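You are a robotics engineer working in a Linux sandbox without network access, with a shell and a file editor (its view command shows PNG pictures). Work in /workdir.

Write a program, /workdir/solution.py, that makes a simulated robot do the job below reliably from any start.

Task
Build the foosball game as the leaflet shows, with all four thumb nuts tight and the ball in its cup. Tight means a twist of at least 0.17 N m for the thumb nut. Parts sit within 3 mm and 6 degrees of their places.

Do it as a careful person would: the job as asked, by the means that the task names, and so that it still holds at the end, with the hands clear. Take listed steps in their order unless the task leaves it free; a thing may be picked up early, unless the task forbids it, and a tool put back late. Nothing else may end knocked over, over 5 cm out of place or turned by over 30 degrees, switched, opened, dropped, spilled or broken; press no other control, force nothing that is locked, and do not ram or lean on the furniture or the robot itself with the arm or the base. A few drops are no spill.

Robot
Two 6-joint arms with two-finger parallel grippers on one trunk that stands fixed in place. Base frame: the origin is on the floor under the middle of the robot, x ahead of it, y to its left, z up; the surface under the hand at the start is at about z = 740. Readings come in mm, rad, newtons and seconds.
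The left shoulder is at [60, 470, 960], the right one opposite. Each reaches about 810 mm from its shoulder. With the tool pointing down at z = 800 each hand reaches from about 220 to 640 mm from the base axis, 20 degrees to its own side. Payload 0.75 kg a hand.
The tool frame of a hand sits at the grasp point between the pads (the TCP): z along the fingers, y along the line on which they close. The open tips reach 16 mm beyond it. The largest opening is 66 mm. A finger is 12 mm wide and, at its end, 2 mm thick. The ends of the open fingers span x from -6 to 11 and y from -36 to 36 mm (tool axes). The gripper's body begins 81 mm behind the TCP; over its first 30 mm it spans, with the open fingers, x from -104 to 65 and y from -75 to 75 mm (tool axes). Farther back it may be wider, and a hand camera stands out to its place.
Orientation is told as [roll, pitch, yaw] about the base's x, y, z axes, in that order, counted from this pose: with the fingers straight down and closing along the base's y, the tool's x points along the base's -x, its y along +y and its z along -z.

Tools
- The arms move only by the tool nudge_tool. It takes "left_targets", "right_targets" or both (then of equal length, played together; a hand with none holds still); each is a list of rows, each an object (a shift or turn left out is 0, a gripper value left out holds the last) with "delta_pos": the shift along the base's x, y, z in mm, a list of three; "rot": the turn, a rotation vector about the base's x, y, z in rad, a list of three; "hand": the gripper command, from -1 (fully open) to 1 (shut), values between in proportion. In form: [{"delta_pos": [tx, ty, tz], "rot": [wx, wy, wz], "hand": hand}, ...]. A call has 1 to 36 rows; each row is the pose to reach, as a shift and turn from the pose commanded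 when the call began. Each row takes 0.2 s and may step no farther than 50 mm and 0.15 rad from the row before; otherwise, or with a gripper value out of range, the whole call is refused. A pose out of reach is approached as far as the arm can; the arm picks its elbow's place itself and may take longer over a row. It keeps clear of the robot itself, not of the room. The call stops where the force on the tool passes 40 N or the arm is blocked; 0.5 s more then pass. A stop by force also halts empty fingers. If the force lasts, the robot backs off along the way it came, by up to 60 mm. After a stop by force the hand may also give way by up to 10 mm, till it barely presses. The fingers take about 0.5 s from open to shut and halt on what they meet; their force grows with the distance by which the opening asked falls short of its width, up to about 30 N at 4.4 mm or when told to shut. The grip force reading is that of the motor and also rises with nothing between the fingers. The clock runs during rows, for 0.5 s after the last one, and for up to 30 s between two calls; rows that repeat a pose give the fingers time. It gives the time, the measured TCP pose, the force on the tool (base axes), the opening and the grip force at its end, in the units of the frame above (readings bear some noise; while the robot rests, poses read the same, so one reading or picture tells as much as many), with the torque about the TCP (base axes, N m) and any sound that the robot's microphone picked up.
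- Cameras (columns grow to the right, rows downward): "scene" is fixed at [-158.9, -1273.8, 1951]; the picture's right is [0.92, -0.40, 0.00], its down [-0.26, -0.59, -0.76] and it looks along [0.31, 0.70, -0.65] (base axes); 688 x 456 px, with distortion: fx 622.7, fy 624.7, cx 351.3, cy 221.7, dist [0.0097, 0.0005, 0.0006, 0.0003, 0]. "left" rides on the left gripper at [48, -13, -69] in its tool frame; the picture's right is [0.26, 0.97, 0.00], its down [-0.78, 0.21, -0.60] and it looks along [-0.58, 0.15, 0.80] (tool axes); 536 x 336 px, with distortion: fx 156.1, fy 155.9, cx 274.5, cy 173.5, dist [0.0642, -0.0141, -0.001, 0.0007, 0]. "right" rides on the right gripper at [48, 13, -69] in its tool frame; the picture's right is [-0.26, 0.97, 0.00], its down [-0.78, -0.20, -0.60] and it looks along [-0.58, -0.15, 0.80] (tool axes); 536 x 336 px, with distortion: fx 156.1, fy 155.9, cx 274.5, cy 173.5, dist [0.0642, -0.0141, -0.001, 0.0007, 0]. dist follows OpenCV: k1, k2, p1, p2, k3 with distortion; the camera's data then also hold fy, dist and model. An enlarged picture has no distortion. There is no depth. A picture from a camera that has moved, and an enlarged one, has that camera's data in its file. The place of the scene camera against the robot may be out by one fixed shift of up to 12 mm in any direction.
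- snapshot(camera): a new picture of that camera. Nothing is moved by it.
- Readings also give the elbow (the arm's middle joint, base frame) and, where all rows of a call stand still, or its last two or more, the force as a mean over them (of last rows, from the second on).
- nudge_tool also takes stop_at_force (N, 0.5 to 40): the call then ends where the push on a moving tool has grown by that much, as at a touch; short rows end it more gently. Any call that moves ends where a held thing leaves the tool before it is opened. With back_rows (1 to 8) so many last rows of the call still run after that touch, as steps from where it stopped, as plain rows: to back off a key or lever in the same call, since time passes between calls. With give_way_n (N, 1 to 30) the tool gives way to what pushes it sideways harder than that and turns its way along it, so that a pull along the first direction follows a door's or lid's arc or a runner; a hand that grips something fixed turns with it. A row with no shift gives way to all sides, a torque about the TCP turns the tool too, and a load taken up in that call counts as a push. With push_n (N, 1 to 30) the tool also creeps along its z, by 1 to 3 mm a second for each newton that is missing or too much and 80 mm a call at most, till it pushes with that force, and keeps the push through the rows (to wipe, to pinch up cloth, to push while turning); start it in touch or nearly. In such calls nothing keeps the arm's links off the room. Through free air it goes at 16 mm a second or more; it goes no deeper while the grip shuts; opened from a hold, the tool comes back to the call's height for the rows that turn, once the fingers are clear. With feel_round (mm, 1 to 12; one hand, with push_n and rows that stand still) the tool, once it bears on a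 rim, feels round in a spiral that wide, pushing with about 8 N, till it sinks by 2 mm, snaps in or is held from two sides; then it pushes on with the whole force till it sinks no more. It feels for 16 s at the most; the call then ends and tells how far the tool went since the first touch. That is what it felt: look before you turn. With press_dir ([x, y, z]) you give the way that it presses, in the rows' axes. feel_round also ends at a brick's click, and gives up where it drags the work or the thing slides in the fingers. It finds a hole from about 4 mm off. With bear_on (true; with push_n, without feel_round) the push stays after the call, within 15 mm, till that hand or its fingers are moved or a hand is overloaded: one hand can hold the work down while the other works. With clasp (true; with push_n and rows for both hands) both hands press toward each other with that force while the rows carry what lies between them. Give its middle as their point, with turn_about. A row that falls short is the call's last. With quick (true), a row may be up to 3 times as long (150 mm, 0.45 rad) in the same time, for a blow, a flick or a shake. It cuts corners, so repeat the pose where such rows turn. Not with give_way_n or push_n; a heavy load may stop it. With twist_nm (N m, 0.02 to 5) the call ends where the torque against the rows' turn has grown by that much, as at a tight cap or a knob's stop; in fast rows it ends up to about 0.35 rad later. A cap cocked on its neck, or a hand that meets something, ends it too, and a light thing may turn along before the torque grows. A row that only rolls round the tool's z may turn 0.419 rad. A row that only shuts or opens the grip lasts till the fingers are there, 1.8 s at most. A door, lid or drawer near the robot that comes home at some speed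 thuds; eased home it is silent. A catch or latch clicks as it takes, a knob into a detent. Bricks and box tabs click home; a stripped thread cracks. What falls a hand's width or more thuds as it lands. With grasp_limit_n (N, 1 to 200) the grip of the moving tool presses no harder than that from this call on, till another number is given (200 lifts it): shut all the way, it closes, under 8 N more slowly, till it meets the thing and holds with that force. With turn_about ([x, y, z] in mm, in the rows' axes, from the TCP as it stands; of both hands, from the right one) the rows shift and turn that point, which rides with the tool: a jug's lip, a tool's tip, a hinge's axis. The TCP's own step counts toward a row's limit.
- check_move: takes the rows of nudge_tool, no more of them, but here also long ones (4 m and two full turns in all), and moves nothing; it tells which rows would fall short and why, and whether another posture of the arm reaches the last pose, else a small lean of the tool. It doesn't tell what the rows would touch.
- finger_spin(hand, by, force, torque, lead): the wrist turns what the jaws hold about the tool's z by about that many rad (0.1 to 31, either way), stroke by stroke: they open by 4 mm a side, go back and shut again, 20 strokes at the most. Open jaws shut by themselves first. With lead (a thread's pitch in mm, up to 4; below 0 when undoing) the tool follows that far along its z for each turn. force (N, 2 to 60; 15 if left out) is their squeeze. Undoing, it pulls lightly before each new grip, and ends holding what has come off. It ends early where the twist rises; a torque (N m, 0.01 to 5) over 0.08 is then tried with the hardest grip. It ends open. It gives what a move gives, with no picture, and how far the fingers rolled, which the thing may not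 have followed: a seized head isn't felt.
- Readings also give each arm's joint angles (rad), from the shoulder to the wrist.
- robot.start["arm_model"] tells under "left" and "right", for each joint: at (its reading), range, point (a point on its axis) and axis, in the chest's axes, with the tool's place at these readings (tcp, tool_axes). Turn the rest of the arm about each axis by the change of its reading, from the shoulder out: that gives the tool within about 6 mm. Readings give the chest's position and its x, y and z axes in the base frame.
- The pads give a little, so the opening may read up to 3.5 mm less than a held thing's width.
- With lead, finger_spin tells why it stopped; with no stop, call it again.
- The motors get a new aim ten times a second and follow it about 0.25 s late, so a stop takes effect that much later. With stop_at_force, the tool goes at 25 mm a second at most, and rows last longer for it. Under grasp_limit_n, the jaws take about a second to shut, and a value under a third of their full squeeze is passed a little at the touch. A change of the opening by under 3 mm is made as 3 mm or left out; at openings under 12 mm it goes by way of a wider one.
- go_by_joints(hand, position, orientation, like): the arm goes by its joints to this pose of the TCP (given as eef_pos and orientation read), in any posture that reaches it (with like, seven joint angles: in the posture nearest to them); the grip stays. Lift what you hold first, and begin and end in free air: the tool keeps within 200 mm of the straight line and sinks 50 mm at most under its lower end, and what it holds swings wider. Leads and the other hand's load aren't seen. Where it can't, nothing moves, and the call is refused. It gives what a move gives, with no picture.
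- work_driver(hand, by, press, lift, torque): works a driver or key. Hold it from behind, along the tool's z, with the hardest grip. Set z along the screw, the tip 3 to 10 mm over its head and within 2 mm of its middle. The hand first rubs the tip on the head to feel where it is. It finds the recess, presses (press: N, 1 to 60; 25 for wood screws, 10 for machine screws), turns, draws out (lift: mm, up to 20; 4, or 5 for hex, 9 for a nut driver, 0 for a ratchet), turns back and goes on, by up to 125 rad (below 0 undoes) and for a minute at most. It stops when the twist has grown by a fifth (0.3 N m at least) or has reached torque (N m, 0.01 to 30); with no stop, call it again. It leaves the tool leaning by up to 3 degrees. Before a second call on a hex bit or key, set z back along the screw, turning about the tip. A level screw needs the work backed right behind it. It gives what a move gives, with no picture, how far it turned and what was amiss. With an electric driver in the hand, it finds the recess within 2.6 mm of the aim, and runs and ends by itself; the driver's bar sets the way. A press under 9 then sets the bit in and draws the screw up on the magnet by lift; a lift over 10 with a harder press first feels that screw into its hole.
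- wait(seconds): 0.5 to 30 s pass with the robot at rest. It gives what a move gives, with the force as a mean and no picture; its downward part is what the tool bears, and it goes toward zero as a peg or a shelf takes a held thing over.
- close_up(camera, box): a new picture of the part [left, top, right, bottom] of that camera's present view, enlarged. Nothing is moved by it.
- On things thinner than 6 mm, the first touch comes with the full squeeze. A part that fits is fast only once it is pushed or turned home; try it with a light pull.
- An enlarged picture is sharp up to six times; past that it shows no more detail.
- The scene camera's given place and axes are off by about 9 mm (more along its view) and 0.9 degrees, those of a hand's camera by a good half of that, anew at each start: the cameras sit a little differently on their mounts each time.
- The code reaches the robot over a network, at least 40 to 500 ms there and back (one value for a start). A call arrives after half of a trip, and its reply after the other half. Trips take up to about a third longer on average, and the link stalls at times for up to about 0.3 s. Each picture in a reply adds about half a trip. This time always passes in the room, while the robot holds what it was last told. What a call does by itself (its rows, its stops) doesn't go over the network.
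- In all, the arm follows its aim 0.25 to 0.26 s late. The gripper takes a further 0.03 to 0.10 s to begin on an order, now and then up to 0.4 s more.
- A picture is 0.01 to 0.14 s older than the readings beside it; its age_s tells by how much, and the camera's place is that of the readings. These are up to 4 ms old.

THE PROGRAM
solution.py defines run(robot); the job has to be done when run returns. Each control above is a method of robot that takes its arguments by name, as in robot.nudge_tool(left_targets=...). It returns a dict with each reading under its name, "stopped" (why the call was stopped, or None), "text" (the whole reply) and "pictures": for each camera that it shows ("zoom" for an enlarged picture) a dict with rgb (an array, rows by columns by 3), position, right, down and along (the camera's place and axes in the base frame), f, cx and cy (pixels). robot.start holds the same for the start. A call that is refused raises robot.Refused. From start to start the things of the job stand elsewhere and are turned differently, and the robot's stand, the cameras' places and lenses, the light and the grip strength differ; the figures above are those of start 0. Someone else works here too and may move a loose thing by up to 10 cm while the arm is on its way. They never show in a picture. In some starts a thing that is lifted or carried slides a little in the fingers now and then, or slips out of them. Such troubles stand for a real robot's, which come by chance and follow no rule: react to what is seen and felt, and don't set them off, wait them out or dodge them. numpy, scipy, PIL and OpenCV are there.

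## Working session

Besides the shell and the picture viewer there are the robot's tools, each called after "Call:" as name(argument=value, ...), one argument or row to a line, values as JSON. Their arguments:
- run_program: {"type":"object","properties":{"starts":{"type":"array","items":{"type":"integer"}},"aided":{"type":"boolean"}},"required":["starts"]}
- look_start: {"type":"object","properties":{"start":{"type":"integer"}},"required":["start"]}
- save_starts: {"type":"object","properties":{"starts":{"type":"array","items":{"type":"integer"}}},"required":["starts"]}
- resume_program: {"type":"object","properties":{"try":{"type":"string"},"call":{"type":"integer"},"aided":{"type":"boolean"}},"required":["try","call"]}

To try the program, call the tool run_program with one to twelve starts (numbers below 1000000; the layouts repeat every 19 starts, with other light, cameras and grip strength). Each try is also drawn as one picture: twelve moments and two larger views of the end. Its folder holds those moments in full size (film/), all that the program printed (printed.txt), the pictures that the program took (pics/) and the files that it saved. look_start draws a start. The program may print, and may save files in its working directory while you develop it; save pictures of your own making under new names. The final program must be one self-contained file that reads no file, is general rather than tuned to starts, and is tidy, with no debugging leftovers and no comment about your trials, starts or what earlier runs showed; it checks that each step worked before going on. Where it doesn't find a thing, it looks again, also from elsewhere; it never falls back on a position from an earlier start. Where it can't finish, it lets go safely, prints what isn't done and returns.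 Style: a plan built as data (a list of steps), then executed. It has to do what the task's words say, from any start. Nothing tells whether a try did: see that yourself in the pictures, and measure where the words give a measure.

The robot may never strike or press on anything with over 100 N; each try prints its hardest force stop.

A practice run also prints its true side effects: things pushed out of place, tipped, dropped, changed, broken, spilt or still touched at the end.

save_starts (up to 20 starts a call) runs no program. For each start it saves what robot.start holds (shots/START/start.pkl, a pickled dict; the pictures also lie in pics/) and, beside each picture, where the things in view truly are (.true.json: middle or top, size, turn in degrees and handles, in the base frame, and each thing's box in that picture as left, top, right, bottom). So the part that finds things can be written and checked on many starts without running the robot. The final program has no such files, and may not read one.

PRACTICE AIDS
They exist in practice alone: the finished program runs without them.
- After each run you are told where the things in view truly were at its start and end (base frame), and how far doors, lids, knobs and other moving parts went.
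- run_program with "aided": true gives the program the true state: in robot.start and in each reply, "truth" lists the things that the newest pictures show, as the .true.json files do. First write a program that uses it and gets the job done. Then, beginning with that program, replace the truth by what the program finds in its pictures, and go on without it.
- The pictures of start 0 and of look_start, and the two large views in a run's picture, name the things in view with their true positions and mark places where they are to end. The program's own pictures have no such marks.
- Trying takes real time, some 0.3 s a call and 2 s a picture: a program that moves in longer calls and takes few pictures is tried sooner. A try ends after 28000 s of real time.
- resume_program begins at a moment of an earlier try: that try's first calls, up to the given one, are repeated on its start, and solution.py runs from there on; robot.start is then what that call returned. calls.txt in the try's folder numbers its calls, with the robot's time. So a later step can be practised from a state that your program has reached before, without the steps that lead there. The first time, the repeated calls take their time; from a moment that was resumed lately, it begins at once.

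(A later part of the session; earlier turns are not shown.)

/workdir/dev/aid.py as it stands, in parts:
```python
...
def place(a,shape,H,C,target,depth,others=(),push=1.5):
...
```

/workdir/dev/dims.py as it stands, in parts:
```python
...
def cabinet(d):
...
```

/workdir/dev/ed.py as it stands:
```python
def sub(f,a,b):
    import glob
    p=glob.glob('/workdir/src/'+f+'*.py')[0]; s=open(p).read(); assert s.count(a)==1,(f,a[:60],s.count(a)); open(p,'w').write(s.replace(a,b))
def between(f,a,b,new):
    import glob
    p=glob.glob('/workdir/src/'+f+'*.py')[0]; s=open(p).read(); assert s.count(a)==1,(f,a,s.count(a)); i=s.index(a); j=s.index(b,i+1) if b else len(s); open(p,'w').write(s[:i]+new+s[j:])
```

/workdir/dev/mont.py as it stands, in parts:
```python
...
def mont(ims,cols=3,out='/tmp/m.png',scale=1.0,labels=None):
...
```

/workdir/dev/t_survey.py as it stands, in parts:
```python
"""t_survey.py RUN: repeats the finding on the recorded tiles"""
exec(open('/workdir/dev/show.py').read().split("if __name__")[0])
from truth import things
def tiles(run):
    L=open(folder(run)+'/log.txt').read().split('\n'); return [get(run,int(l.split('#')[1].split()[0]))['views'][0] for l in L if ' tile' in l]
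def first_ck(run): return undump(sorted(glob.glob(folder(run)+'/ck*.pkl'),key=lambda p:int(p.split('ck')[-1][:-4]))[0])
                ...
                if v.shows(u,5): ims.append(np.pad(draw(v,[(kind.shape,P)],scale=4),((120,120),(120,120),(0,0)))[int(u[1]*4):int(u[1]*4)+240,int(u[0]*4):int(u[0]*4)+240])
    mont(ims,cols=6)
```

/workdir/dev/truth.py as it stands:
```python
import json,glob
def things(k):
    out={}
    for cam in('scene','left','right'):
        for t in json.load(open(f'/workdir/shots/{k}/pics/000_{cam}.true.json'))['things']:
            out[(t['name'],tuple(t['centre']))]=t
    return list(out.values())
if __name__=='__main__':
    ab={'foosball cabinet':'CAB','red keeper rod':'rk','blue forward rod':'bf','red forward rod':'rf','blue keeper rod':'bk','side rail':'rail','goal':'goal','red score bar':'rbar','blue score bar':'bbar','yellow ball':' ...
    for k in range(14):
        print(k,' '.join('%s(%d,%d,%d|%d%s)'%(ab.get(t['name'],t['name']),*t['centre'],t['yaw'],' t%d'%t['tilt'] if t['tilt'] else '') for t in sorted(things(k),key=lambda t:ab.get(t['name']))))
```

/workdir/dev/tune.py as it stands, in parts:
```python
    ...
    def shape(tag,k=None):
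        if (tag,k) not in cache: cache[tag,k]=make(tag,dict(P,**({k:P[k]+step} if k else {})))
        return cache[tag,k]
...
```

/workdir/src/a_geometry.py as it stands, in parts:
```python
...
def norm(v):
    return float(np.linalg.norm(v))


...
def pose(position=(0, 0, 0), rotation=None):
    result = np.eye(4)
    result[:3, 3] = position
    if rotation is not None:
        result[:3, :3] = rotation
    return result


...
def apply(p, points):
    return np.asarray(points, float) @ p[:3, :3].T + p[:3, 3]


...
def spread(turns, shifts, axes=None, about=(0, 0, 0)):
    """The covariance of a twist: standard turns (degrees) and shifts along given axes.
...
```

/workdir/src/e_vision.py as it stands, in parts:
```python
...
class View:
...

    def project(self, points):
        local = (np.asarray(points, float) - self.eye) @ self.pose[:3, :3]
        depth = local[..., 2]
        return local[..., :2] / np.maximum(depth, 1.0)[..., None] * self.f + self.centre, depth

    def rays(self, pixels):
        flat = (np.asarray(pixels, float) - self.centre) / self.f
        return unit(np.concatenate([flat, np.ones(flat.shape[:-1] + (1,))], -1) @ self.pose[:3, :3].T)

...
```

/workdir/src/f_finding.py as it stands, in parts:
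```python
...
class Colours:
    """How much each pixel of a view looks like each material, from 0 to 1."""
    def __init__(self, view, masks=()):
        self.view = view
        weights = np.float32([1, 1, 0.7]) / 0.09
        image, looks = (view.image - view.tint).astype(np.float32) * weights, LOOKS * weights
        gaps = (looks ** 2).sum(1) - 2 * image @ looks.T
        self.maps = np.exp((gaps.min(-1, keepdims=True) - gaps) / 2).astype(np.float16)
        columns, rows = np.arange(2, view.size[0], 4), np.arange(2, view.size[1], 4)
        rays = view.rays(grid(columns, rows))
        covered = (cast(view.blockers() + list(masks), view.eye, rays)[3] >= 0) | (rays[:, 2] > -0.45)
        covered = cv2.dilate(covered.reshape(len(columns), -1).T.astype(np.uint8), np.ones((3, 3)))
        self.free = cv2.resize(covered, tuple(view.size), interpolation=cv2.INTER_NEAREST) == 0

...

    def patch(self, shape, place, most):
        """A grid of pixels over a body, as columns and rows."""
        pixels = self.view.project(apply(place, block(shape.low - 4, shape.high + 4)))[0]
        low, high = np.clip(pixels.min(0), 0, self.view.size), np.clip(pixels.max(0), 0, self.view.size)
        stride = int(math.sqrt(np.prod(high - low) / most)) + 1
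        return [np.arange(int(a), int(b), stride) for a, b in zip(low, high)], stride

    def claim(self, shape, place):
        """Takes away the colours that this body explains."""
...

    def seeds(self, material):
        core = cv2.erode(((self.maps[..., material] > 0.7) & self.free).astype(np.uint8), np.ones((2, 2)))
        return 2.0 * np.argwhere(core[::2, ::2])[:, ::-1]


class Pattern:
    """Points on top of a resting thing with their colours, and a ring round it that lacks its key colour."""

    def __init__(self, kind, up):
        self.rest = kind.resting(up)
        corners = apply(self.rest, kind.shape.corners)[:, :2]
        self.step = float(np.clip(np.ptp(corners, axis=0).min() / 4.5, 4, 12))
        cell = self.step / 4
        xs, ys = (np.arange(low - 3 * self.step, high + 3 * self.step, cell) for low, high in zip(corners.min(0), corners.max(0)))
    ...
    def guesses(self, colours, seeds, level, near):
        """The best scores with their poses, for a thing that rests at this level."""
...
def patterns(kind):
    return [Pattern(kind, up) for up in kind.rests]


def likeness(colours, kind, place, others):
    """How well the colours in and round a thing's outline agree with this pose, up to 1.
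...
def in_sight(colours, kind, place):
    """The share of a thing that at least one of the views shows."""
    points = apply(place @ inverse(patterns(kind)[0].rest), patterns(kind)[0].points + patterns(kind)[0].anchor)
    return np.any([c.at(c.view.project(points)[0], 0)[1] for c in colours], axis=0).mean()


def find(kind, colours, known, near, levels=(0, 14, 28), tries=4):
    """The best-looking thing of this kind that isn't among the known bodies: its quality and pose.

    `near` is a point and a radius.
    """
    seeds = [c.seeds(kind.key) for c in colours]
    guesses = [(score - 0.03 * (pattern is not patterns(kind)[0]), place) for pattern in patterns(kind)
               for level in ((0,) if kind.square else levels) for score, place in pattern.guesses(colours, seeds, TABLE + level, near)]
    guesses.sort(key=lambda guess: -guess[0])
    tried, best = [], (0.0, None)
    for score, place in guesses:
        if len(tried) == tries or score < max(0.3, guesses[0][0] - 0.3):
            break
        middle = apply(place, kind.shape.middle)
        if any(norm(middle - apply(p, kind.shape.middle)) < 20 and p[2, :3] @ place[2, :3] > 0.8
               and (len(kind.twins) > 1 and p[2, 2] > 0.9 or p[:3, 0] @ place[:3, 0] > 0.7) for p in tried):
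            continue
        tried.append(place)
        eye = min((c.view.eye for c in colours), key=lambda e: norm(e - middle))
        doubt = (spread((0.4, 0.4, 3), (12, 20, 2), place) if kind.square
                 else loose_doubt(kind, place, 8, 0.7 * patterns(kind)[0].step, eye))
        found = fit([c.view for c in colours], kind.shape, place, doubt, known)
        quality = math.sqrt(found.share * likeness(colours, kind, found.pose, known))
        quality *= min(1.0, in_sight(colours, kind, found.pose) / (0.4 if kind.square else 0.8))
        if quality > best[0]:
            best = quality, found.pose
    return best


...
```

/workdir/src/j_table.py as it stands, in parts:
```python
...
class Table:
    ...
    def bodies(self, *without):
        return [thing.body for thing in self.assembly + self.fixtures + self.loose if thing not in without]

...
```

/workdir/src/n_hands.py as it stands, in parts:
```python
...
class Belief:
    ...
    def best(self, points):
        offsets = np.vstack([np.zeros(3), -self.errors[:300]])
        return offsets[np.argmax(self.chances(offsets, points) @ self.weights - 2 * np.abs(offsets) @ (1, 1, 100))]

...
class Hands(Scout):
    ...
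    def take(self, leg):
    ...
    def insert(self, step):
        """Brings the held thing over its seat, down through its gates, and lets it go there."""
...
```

View /tmp/m.png

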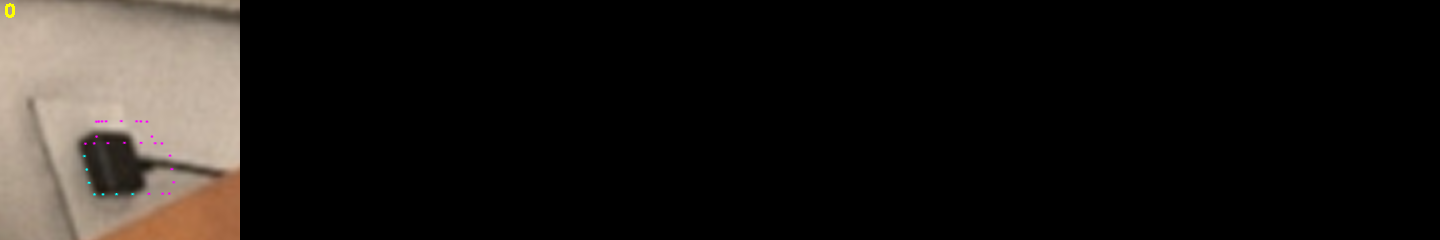

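```bash
cd /workdir && cat > /tmp/t.py <<'E'
exec(open('/workdir/dev/t_survey.py').read().split("if __name__")[0].replace('.split("','.split("if __name__")[0])\n#',1)) if 0 else None
import sys; sys.argv=['x']; src=open('/workdir/dev/t_survey.py').read(); exec(src[:src.rindex("if __name__")])
run='027_start1'; views=tiles(run); p=np.array([261,-245,751.]); ims=[]
for v in views[:4]:
    im=v.rgb.copy(); u=v.project(p)[0]; cv2.circle(im,tuple(map(int,u)),16,(0,255,255),1); ims.append(im); print(v.eye,v.f,u)
cs=[Colours(v) for v in views[:8]]
print([ (q,fmt(P)) for q,P in [find(NUT,cs,[],(p,60))]])
import cProfile,pstats
pr=cProfile.Profile(); pr.enable(); find(NUT,cs,[],(p+[200,250,0],700)); find(RODS['red','keeper'],cs,[],(p+[200,250,0],700)); find(GOAL,cs,[],(p+[200,250,0],700)); pr.disable(); pstats.Stats(pr).sort_stats('cumtime').print_stats(14)
mont(ims,cols=2)
E
OMP_NUM_THREADS=1 python3 /tmp/t.py | cut -c1-150 | grep -v '^$'
```

```text
[ 347.26 -109.29 1143.75] 263.9 [ 529.91 -398.04]
[ 322.25 -262.97 1144.44] 274.6 [390.38  -9.92]
[ 231.31 -400.03 1106.01] 278.3 [348.86 161.38]
[ 213.39 -467.64 1107.12] 303.7 [340.38 311.6 ]
[(0.7163956616954088, '(268.8,-244.3,753.9|-151 t82)')]
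         425526 function calls (424169 primitive calls) in 17.145 seconds
   Ordered by: cumulative time
   List reduced from 292 to 14 due to restriction <14>
   ncalls  tottime  percall  cumtime  percall filename:lineno(function)
        3    0.004    0.001   17.145    5.715 /workdir/src/f_finding.py:165(find)
       30    0.064    0.002   15.925    0.531 /workdir/src/f_finding.py:94(guesses)
      174    3.650    0.021   15.381    0.088 /workdir/src/f_finding.py:83(scores)
     1529    3.530    0.002    6.936    0.005 /workdir/src/f_finding.py:20(at)
     3973    4.097    0.001    4.112    0.001 /workdir/src/e_vision.py:36(project)
     3383    0.924    0.000    2.975    0.001 /workdir/src/e_vision.py:49(shows)
    10439    2.204    0.000    2.204    0.000 {method 'reduce' of 'numpy.ufunc' objects}
     3383    0.013    0.000    2.051    0.001 {method 'all' of 'numpy.ndarray' objects}
     1488    0.054    0.000    1.110    0.001 /workdir/src/e_vision.py:52(may_show)
       12    0.009    0.001    0.847    0.071 /workdir/src/e_vision.py:196(fit)
     2376    0.006    0.000    0.746    0.000 {method 'clip' of 'numpy.ndarray' objects}
```

View /tmp/m.png

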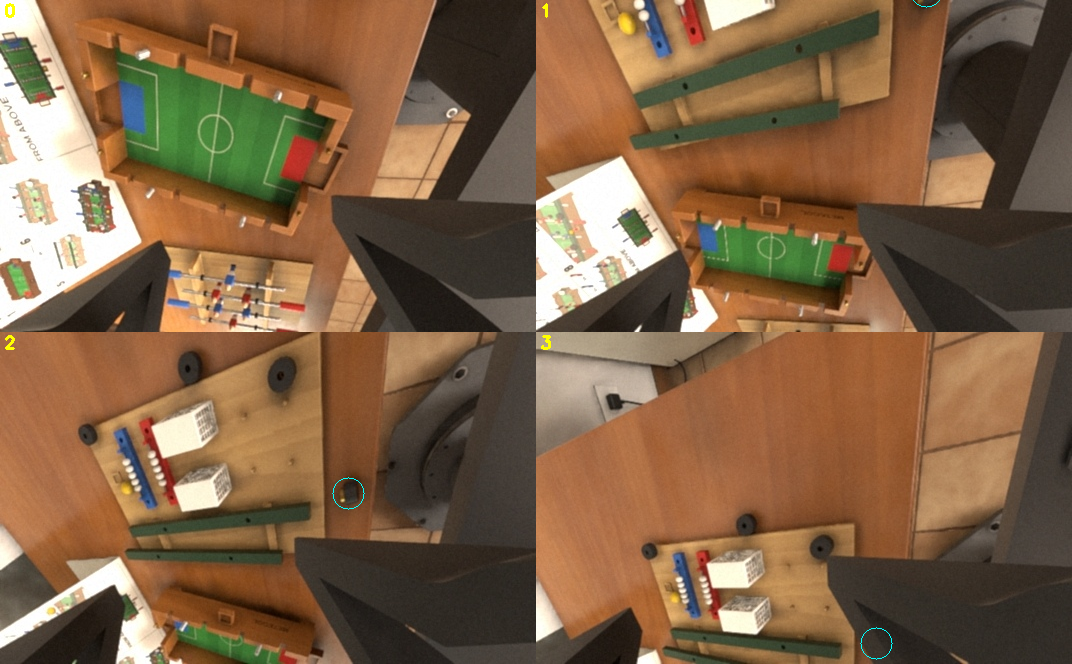

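```bash
cd /workdir && python3 - <<'E'
import sys; sys.path.insert(0,'dev')
from ed import *
between('f','        self.free = cv2.resize(covered','    def patch(','''        self.free = np.pad(cv2.resize(covered, tuple(view.size), interpolation=cv2.INTER_NEAREST)[1:-1, 1:-1] == 0, 1)
        self.maps *= self.free[..., None]

    def at(self, pixels, materials):
        """The likeness at these pixels, and whether they are in sight."""
        x, y = (np.clip(pixels[..., k] + 0.5, 0, self.view.size[k] - 1).astype(np.int32) for k in (0, 1))
        index = y * int(self.view.size[0]) + x
        return self.maps.take(index * len(COLOURS) + materials), self.free.take(index)

''')
between('f','    def seeds(self','class Pattern','''    def seeds(self, kind):
        """Pixels in patches of a kind's key colour that aren't far too wide for it."""
        core = cv2.erode((self.maps[..., kind.key] > 0.7).astype(np.uint8), np.ones((2, 2)))[::2, ::2]
        width = 1.2 * np.median(kind.shape.high - kind.shape.low) * self.view.f / (self.view.eye[2] - TABLE)
        wide = cv2.morphologyEx(core, cv2.MORPH_OPEN, np.ones((int(width) + 3,) * 2))
        return 2.0 * np.argwhere(core > cv2.dilate(wide, np.ones((5, 5))))[:, ::-1]


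''')
sub('f','seeds = [c.seeds(kind.key) for c in colours]','seeds = [c.seeds(kind) for c in colours]')
sub('f','levels=(0, 14, 28), tries=4):','levels=(0, 14, 28)):')
between('f','        if len(tried) == tries or','        tried.append(place)','''        if len(tried) == (4 if kind.shape.reach > 100 else 10) or score < max(0.3, guesses[0][0] - 0.3 - 0.2 * (best[0] < 0.6)):
            break
        middle = apply(place, kind.shape.middle)
        there = [p for p in tried if norm(middle - apply(p, kind.shape.middle)) < 20]
        if len(there) > 3 or any(p[2, :3] @ place[2, :3] > 0.8 and (len(kind.twins) > 1 and p[2, 2] > 0.9 or p[:3, 0] @ place[:3, 0] > 0.7)
                                 for p in there):
            continue
''')
sub('f','''        eye = min((c.view.eye for c in colours), key=lambda e: norm(e - middle))
''','''        best_placed = sorted(colours, key=lambda c: norm(c.view.eye - middle) - 1e3 * in_sight([c], kind, place))[:3]
        eye = best_placed[0].view.eye
''')
sub('f','''        found = fit([c.view for c in colours], kind.shape, place, doubt, known)
        quality = math.sqrt(found.share * likeness(colours, kind, found.pose, known))
''','''        found = fit([c.view for c in best_placed], kind.shape, place, doubt, known)
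        quality = math.sqrt(found.share * likeness(best_placed, kind, found.pose, known))
''')
between('e','    def project(self','    def rays(','''    def project(self, points):
        x, y, depth = np.moveaxis((points - self.eye) @ self.pose[:3, :3], -1, 0)
        scale = self.f / np.maximum(depth, 1.0)
        return np.stack([x * scale + self.centre[0], y * scale + self.centre[1]], -1), depth

''')
E
sed -i 's/^    mont(ims,cols=6)/    0/' dev/t_survey.py; export OMP_NUM_THREADS=1; python3 dev/t_survey.py 027_start1 8 & python3 dev/t_survey.py 027_start3 8; wait
```

```text
15 goal 0.83 goal 0.77 thumb nut 0.77 rail 0.75 rail 0.77 thumb nut 0.72 thumb nut 0.72 thumb nut 0.72 blue score bar 0.67 blue keeper rod 0.64 ball 0.64 red score bar 0.62 red forward rod 0.56 red keeper rod 0.56 blue forward rod 0.54 36.922651978000005
thumb nut 0.42660005951164165 (235.3,268.4,756.0|7 t9)
goal 0.5690258192695424 (555.4,-610.9,779.3|91 t18)
ball 0.0 False
14 thumb nut 0.78 rail 0.77 thumb nut 0.76 rail 0.75 goal 0.73 thumb nut 0.72 ball 0.69 goal 0.69 blue keeper rod 0.67 blue score bar 0.57 red keeper rod 0.56 red forward rod 0.56 blue forward rod 0.54 red score bar 0.53 38.436862907
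thumb nut 0.4449674110200327 (533.1,-569.4,778.9|-5 t90)
goal 0.09369392361590313 (353.4,411.3,798.8|51 t82)
ball 0.0 False
```

```bash
cd /workdir && cat > /tmp/t.py <<'E'
import sys; src=open('/workdir/dev/t_survey.py').read(); exec(src[:src.rindex("if __name__")])
run='027_start1'; views=tiles(run)[:8]; b=first_ck(run); T=b.table
fx=[t.body for t in T.fixtures if t.kind is LEAFLET]; cs=[Colours(v,fx) for v in views]
for t in [T.cabinet]+[t for t in T.loose if t.kind is NUT]:
    for c in cs: c.claim(*t.body)
seeds=[c.seeds(NUT) for c in cs]; print([len(s) for s in seeds])
g=sorted([(s,k,l,P) for k,p in enumerate(patterns(NUT)) for l in (0,14,28) for s,P in p.guesses(cs,seeds,740+l,(T.cabinet.middle,700))],key=lambda x:-x[0])
seen=[]
for s,k,l,P in g:
    if all(norm(P[:2,3]-q)>25 for q in seen): seen.append(P[:2,3]); print('%.2f'%s,k,l,fmt(P),end='; ')
    if len(seen)>14: break
print(); cs=[Colours(v,fx) for v in views]
for t in T.loose:
    if t.kind is not NUT:
        bp=sorted(cs,key=lambda c:norm(c.view.eye-t.middle)-1e3*in_sight([c],t.kind,t.pose))[:3]; o=T.bodies(t)
        f=fit([c.view for c in bp],t.kind.shape,t.pose,spread(1,2),o); print(t.kind.name,'share %.2f like %.2f'%(f.share,likeness(bp,t.kind,f.pose,o)),[('%.2f/%.2f'%(f1.share,likeness([c],t.kind,f1.pose,o))) for c in bp for f1 in [fit([c.view],t.kind.shape,t.pose,spread(1,3),o)]])
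E
OMP_NUM_THREADS=1 python3 /tmp/t.py
```

```text
[2462, 2331, 1991, 770, 2150, 2491, 2405, 2144]
0.92 2 0 (268.1,-243.5,752.0|20 t90); 0.91 2 28 (247.9,-261.7,780.0|-169 t90); 0.84 2 28 (532.7,-568.9,780.0|-102 t90); 0.83 2 28 (437.0,-567.9,780.0|-91 t90); 0.81 2 0 (562.6,-575.7,752.0|-91 t90); 0.73 2 28 (240.2,-224.3,780.0|-69 t90); 0.72 2 0 (461.4,-557.8,752.0|87 t90); 0.71 2 0 (234.1,-196.6,752.0|-69 t90); 0.71 2 0 (188.5,312.4,752.0|87 t90); 0.71 2 14 (179.5,534.2,766.0|9 t90); 0.71 2 0 (153.1,530.2,752.0|-180 t90); 0.70 1 14 (237.6,181.0,759.7|91 t48); 0.70 1 14 (170.7,509.3,759.7|1 t48); 0.69 2 0 (227.5,-168.5,752.0|-180 t90); 0.68 1 28 (167.8,-431.4,773.7|76 t48); 
rail share 0.76 like 0.85 ['0.75/0.91', '0.76/0.83', '0.88/0.90']
rail share 0.77 like 0.87 ['0.81/0.91', '0.73/0.85', '0.81/0.86']
goal share 0.74 like 0.83 ['0.82/0.80', '0.78/0.79', '0.78/0.74']
ball share 0.80 like 0.60 ['0.83/0.73', '0.80/0.41', '0.87/0.40']
goal share 0.72 like 0.74 ['0.77/0.78', '0.76/0.78', '0.79/0.56']
blue keeper rod share 0.70 like 0.65 ['0.78/0.77', '0.69/0.57', '0.73/0.48']
blue forward rod share 0.67 like 0.49 ['0.78/0.67', '0.73/0.58', '0.48/0.29']
red keeper rod share 0.66 like 0.49 ['0.75/0.62', '0.70/0.71', '0.37/0.17']
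blue score bar share 0.58 like 0.53 ['0.59/0.61', '0.54/0.54', '0.67/0.52']
red forward rod share 0.61 like 0.51 ['0.72/0.59', '0.71/0.45', '0.46/0.31']
red score bar share 0.57 like 0.46 ['0.56/0.58', '0.51/0.49', '0.75/0.43']
```

```bash
cd /workdir; wc -l src/*.py dev/*.py; ls
```

```text
   130 src/a_geometry.py
   163 src/b_solids.py
   112 src/c_parts.py
   111 src/d_kinds.py
   232 src/e_vision.py
   216 src/f_finding.py
    67 src/g_kinematics.py
   243 src/h_arm.py
   106 src/i_calibration.py
   148 src/j_table.py
   143 src/k_legs.py
   145 src/l_station.py
   209 src/m_scout.py
   326 src/n_hands.py
   130 src/o_builder.py
    99 dev/aid.py
   173 dev/dims.py
    19 dev/draw.py
     6 dev/ed.py
     4 dev/env.py
    44 dev/ex.py
     9 dev/fr.py
    77 dev/harness.py
     6 dev/load.py
    21 dev/mont.py
     7 dev/ortho.py
     8 dev/rec.py
     8 dev/recs.py
    24 dev/show.py
    39 dev/t_find.py
    54 dev/t_plan.py
    20 dev/t_survey.py
    10 dev/tpose.py
    11 dev/truth.py
    26 dev/tune.py
  3146 total
dev
pics
runs
shots
solution.py
src
start0
```

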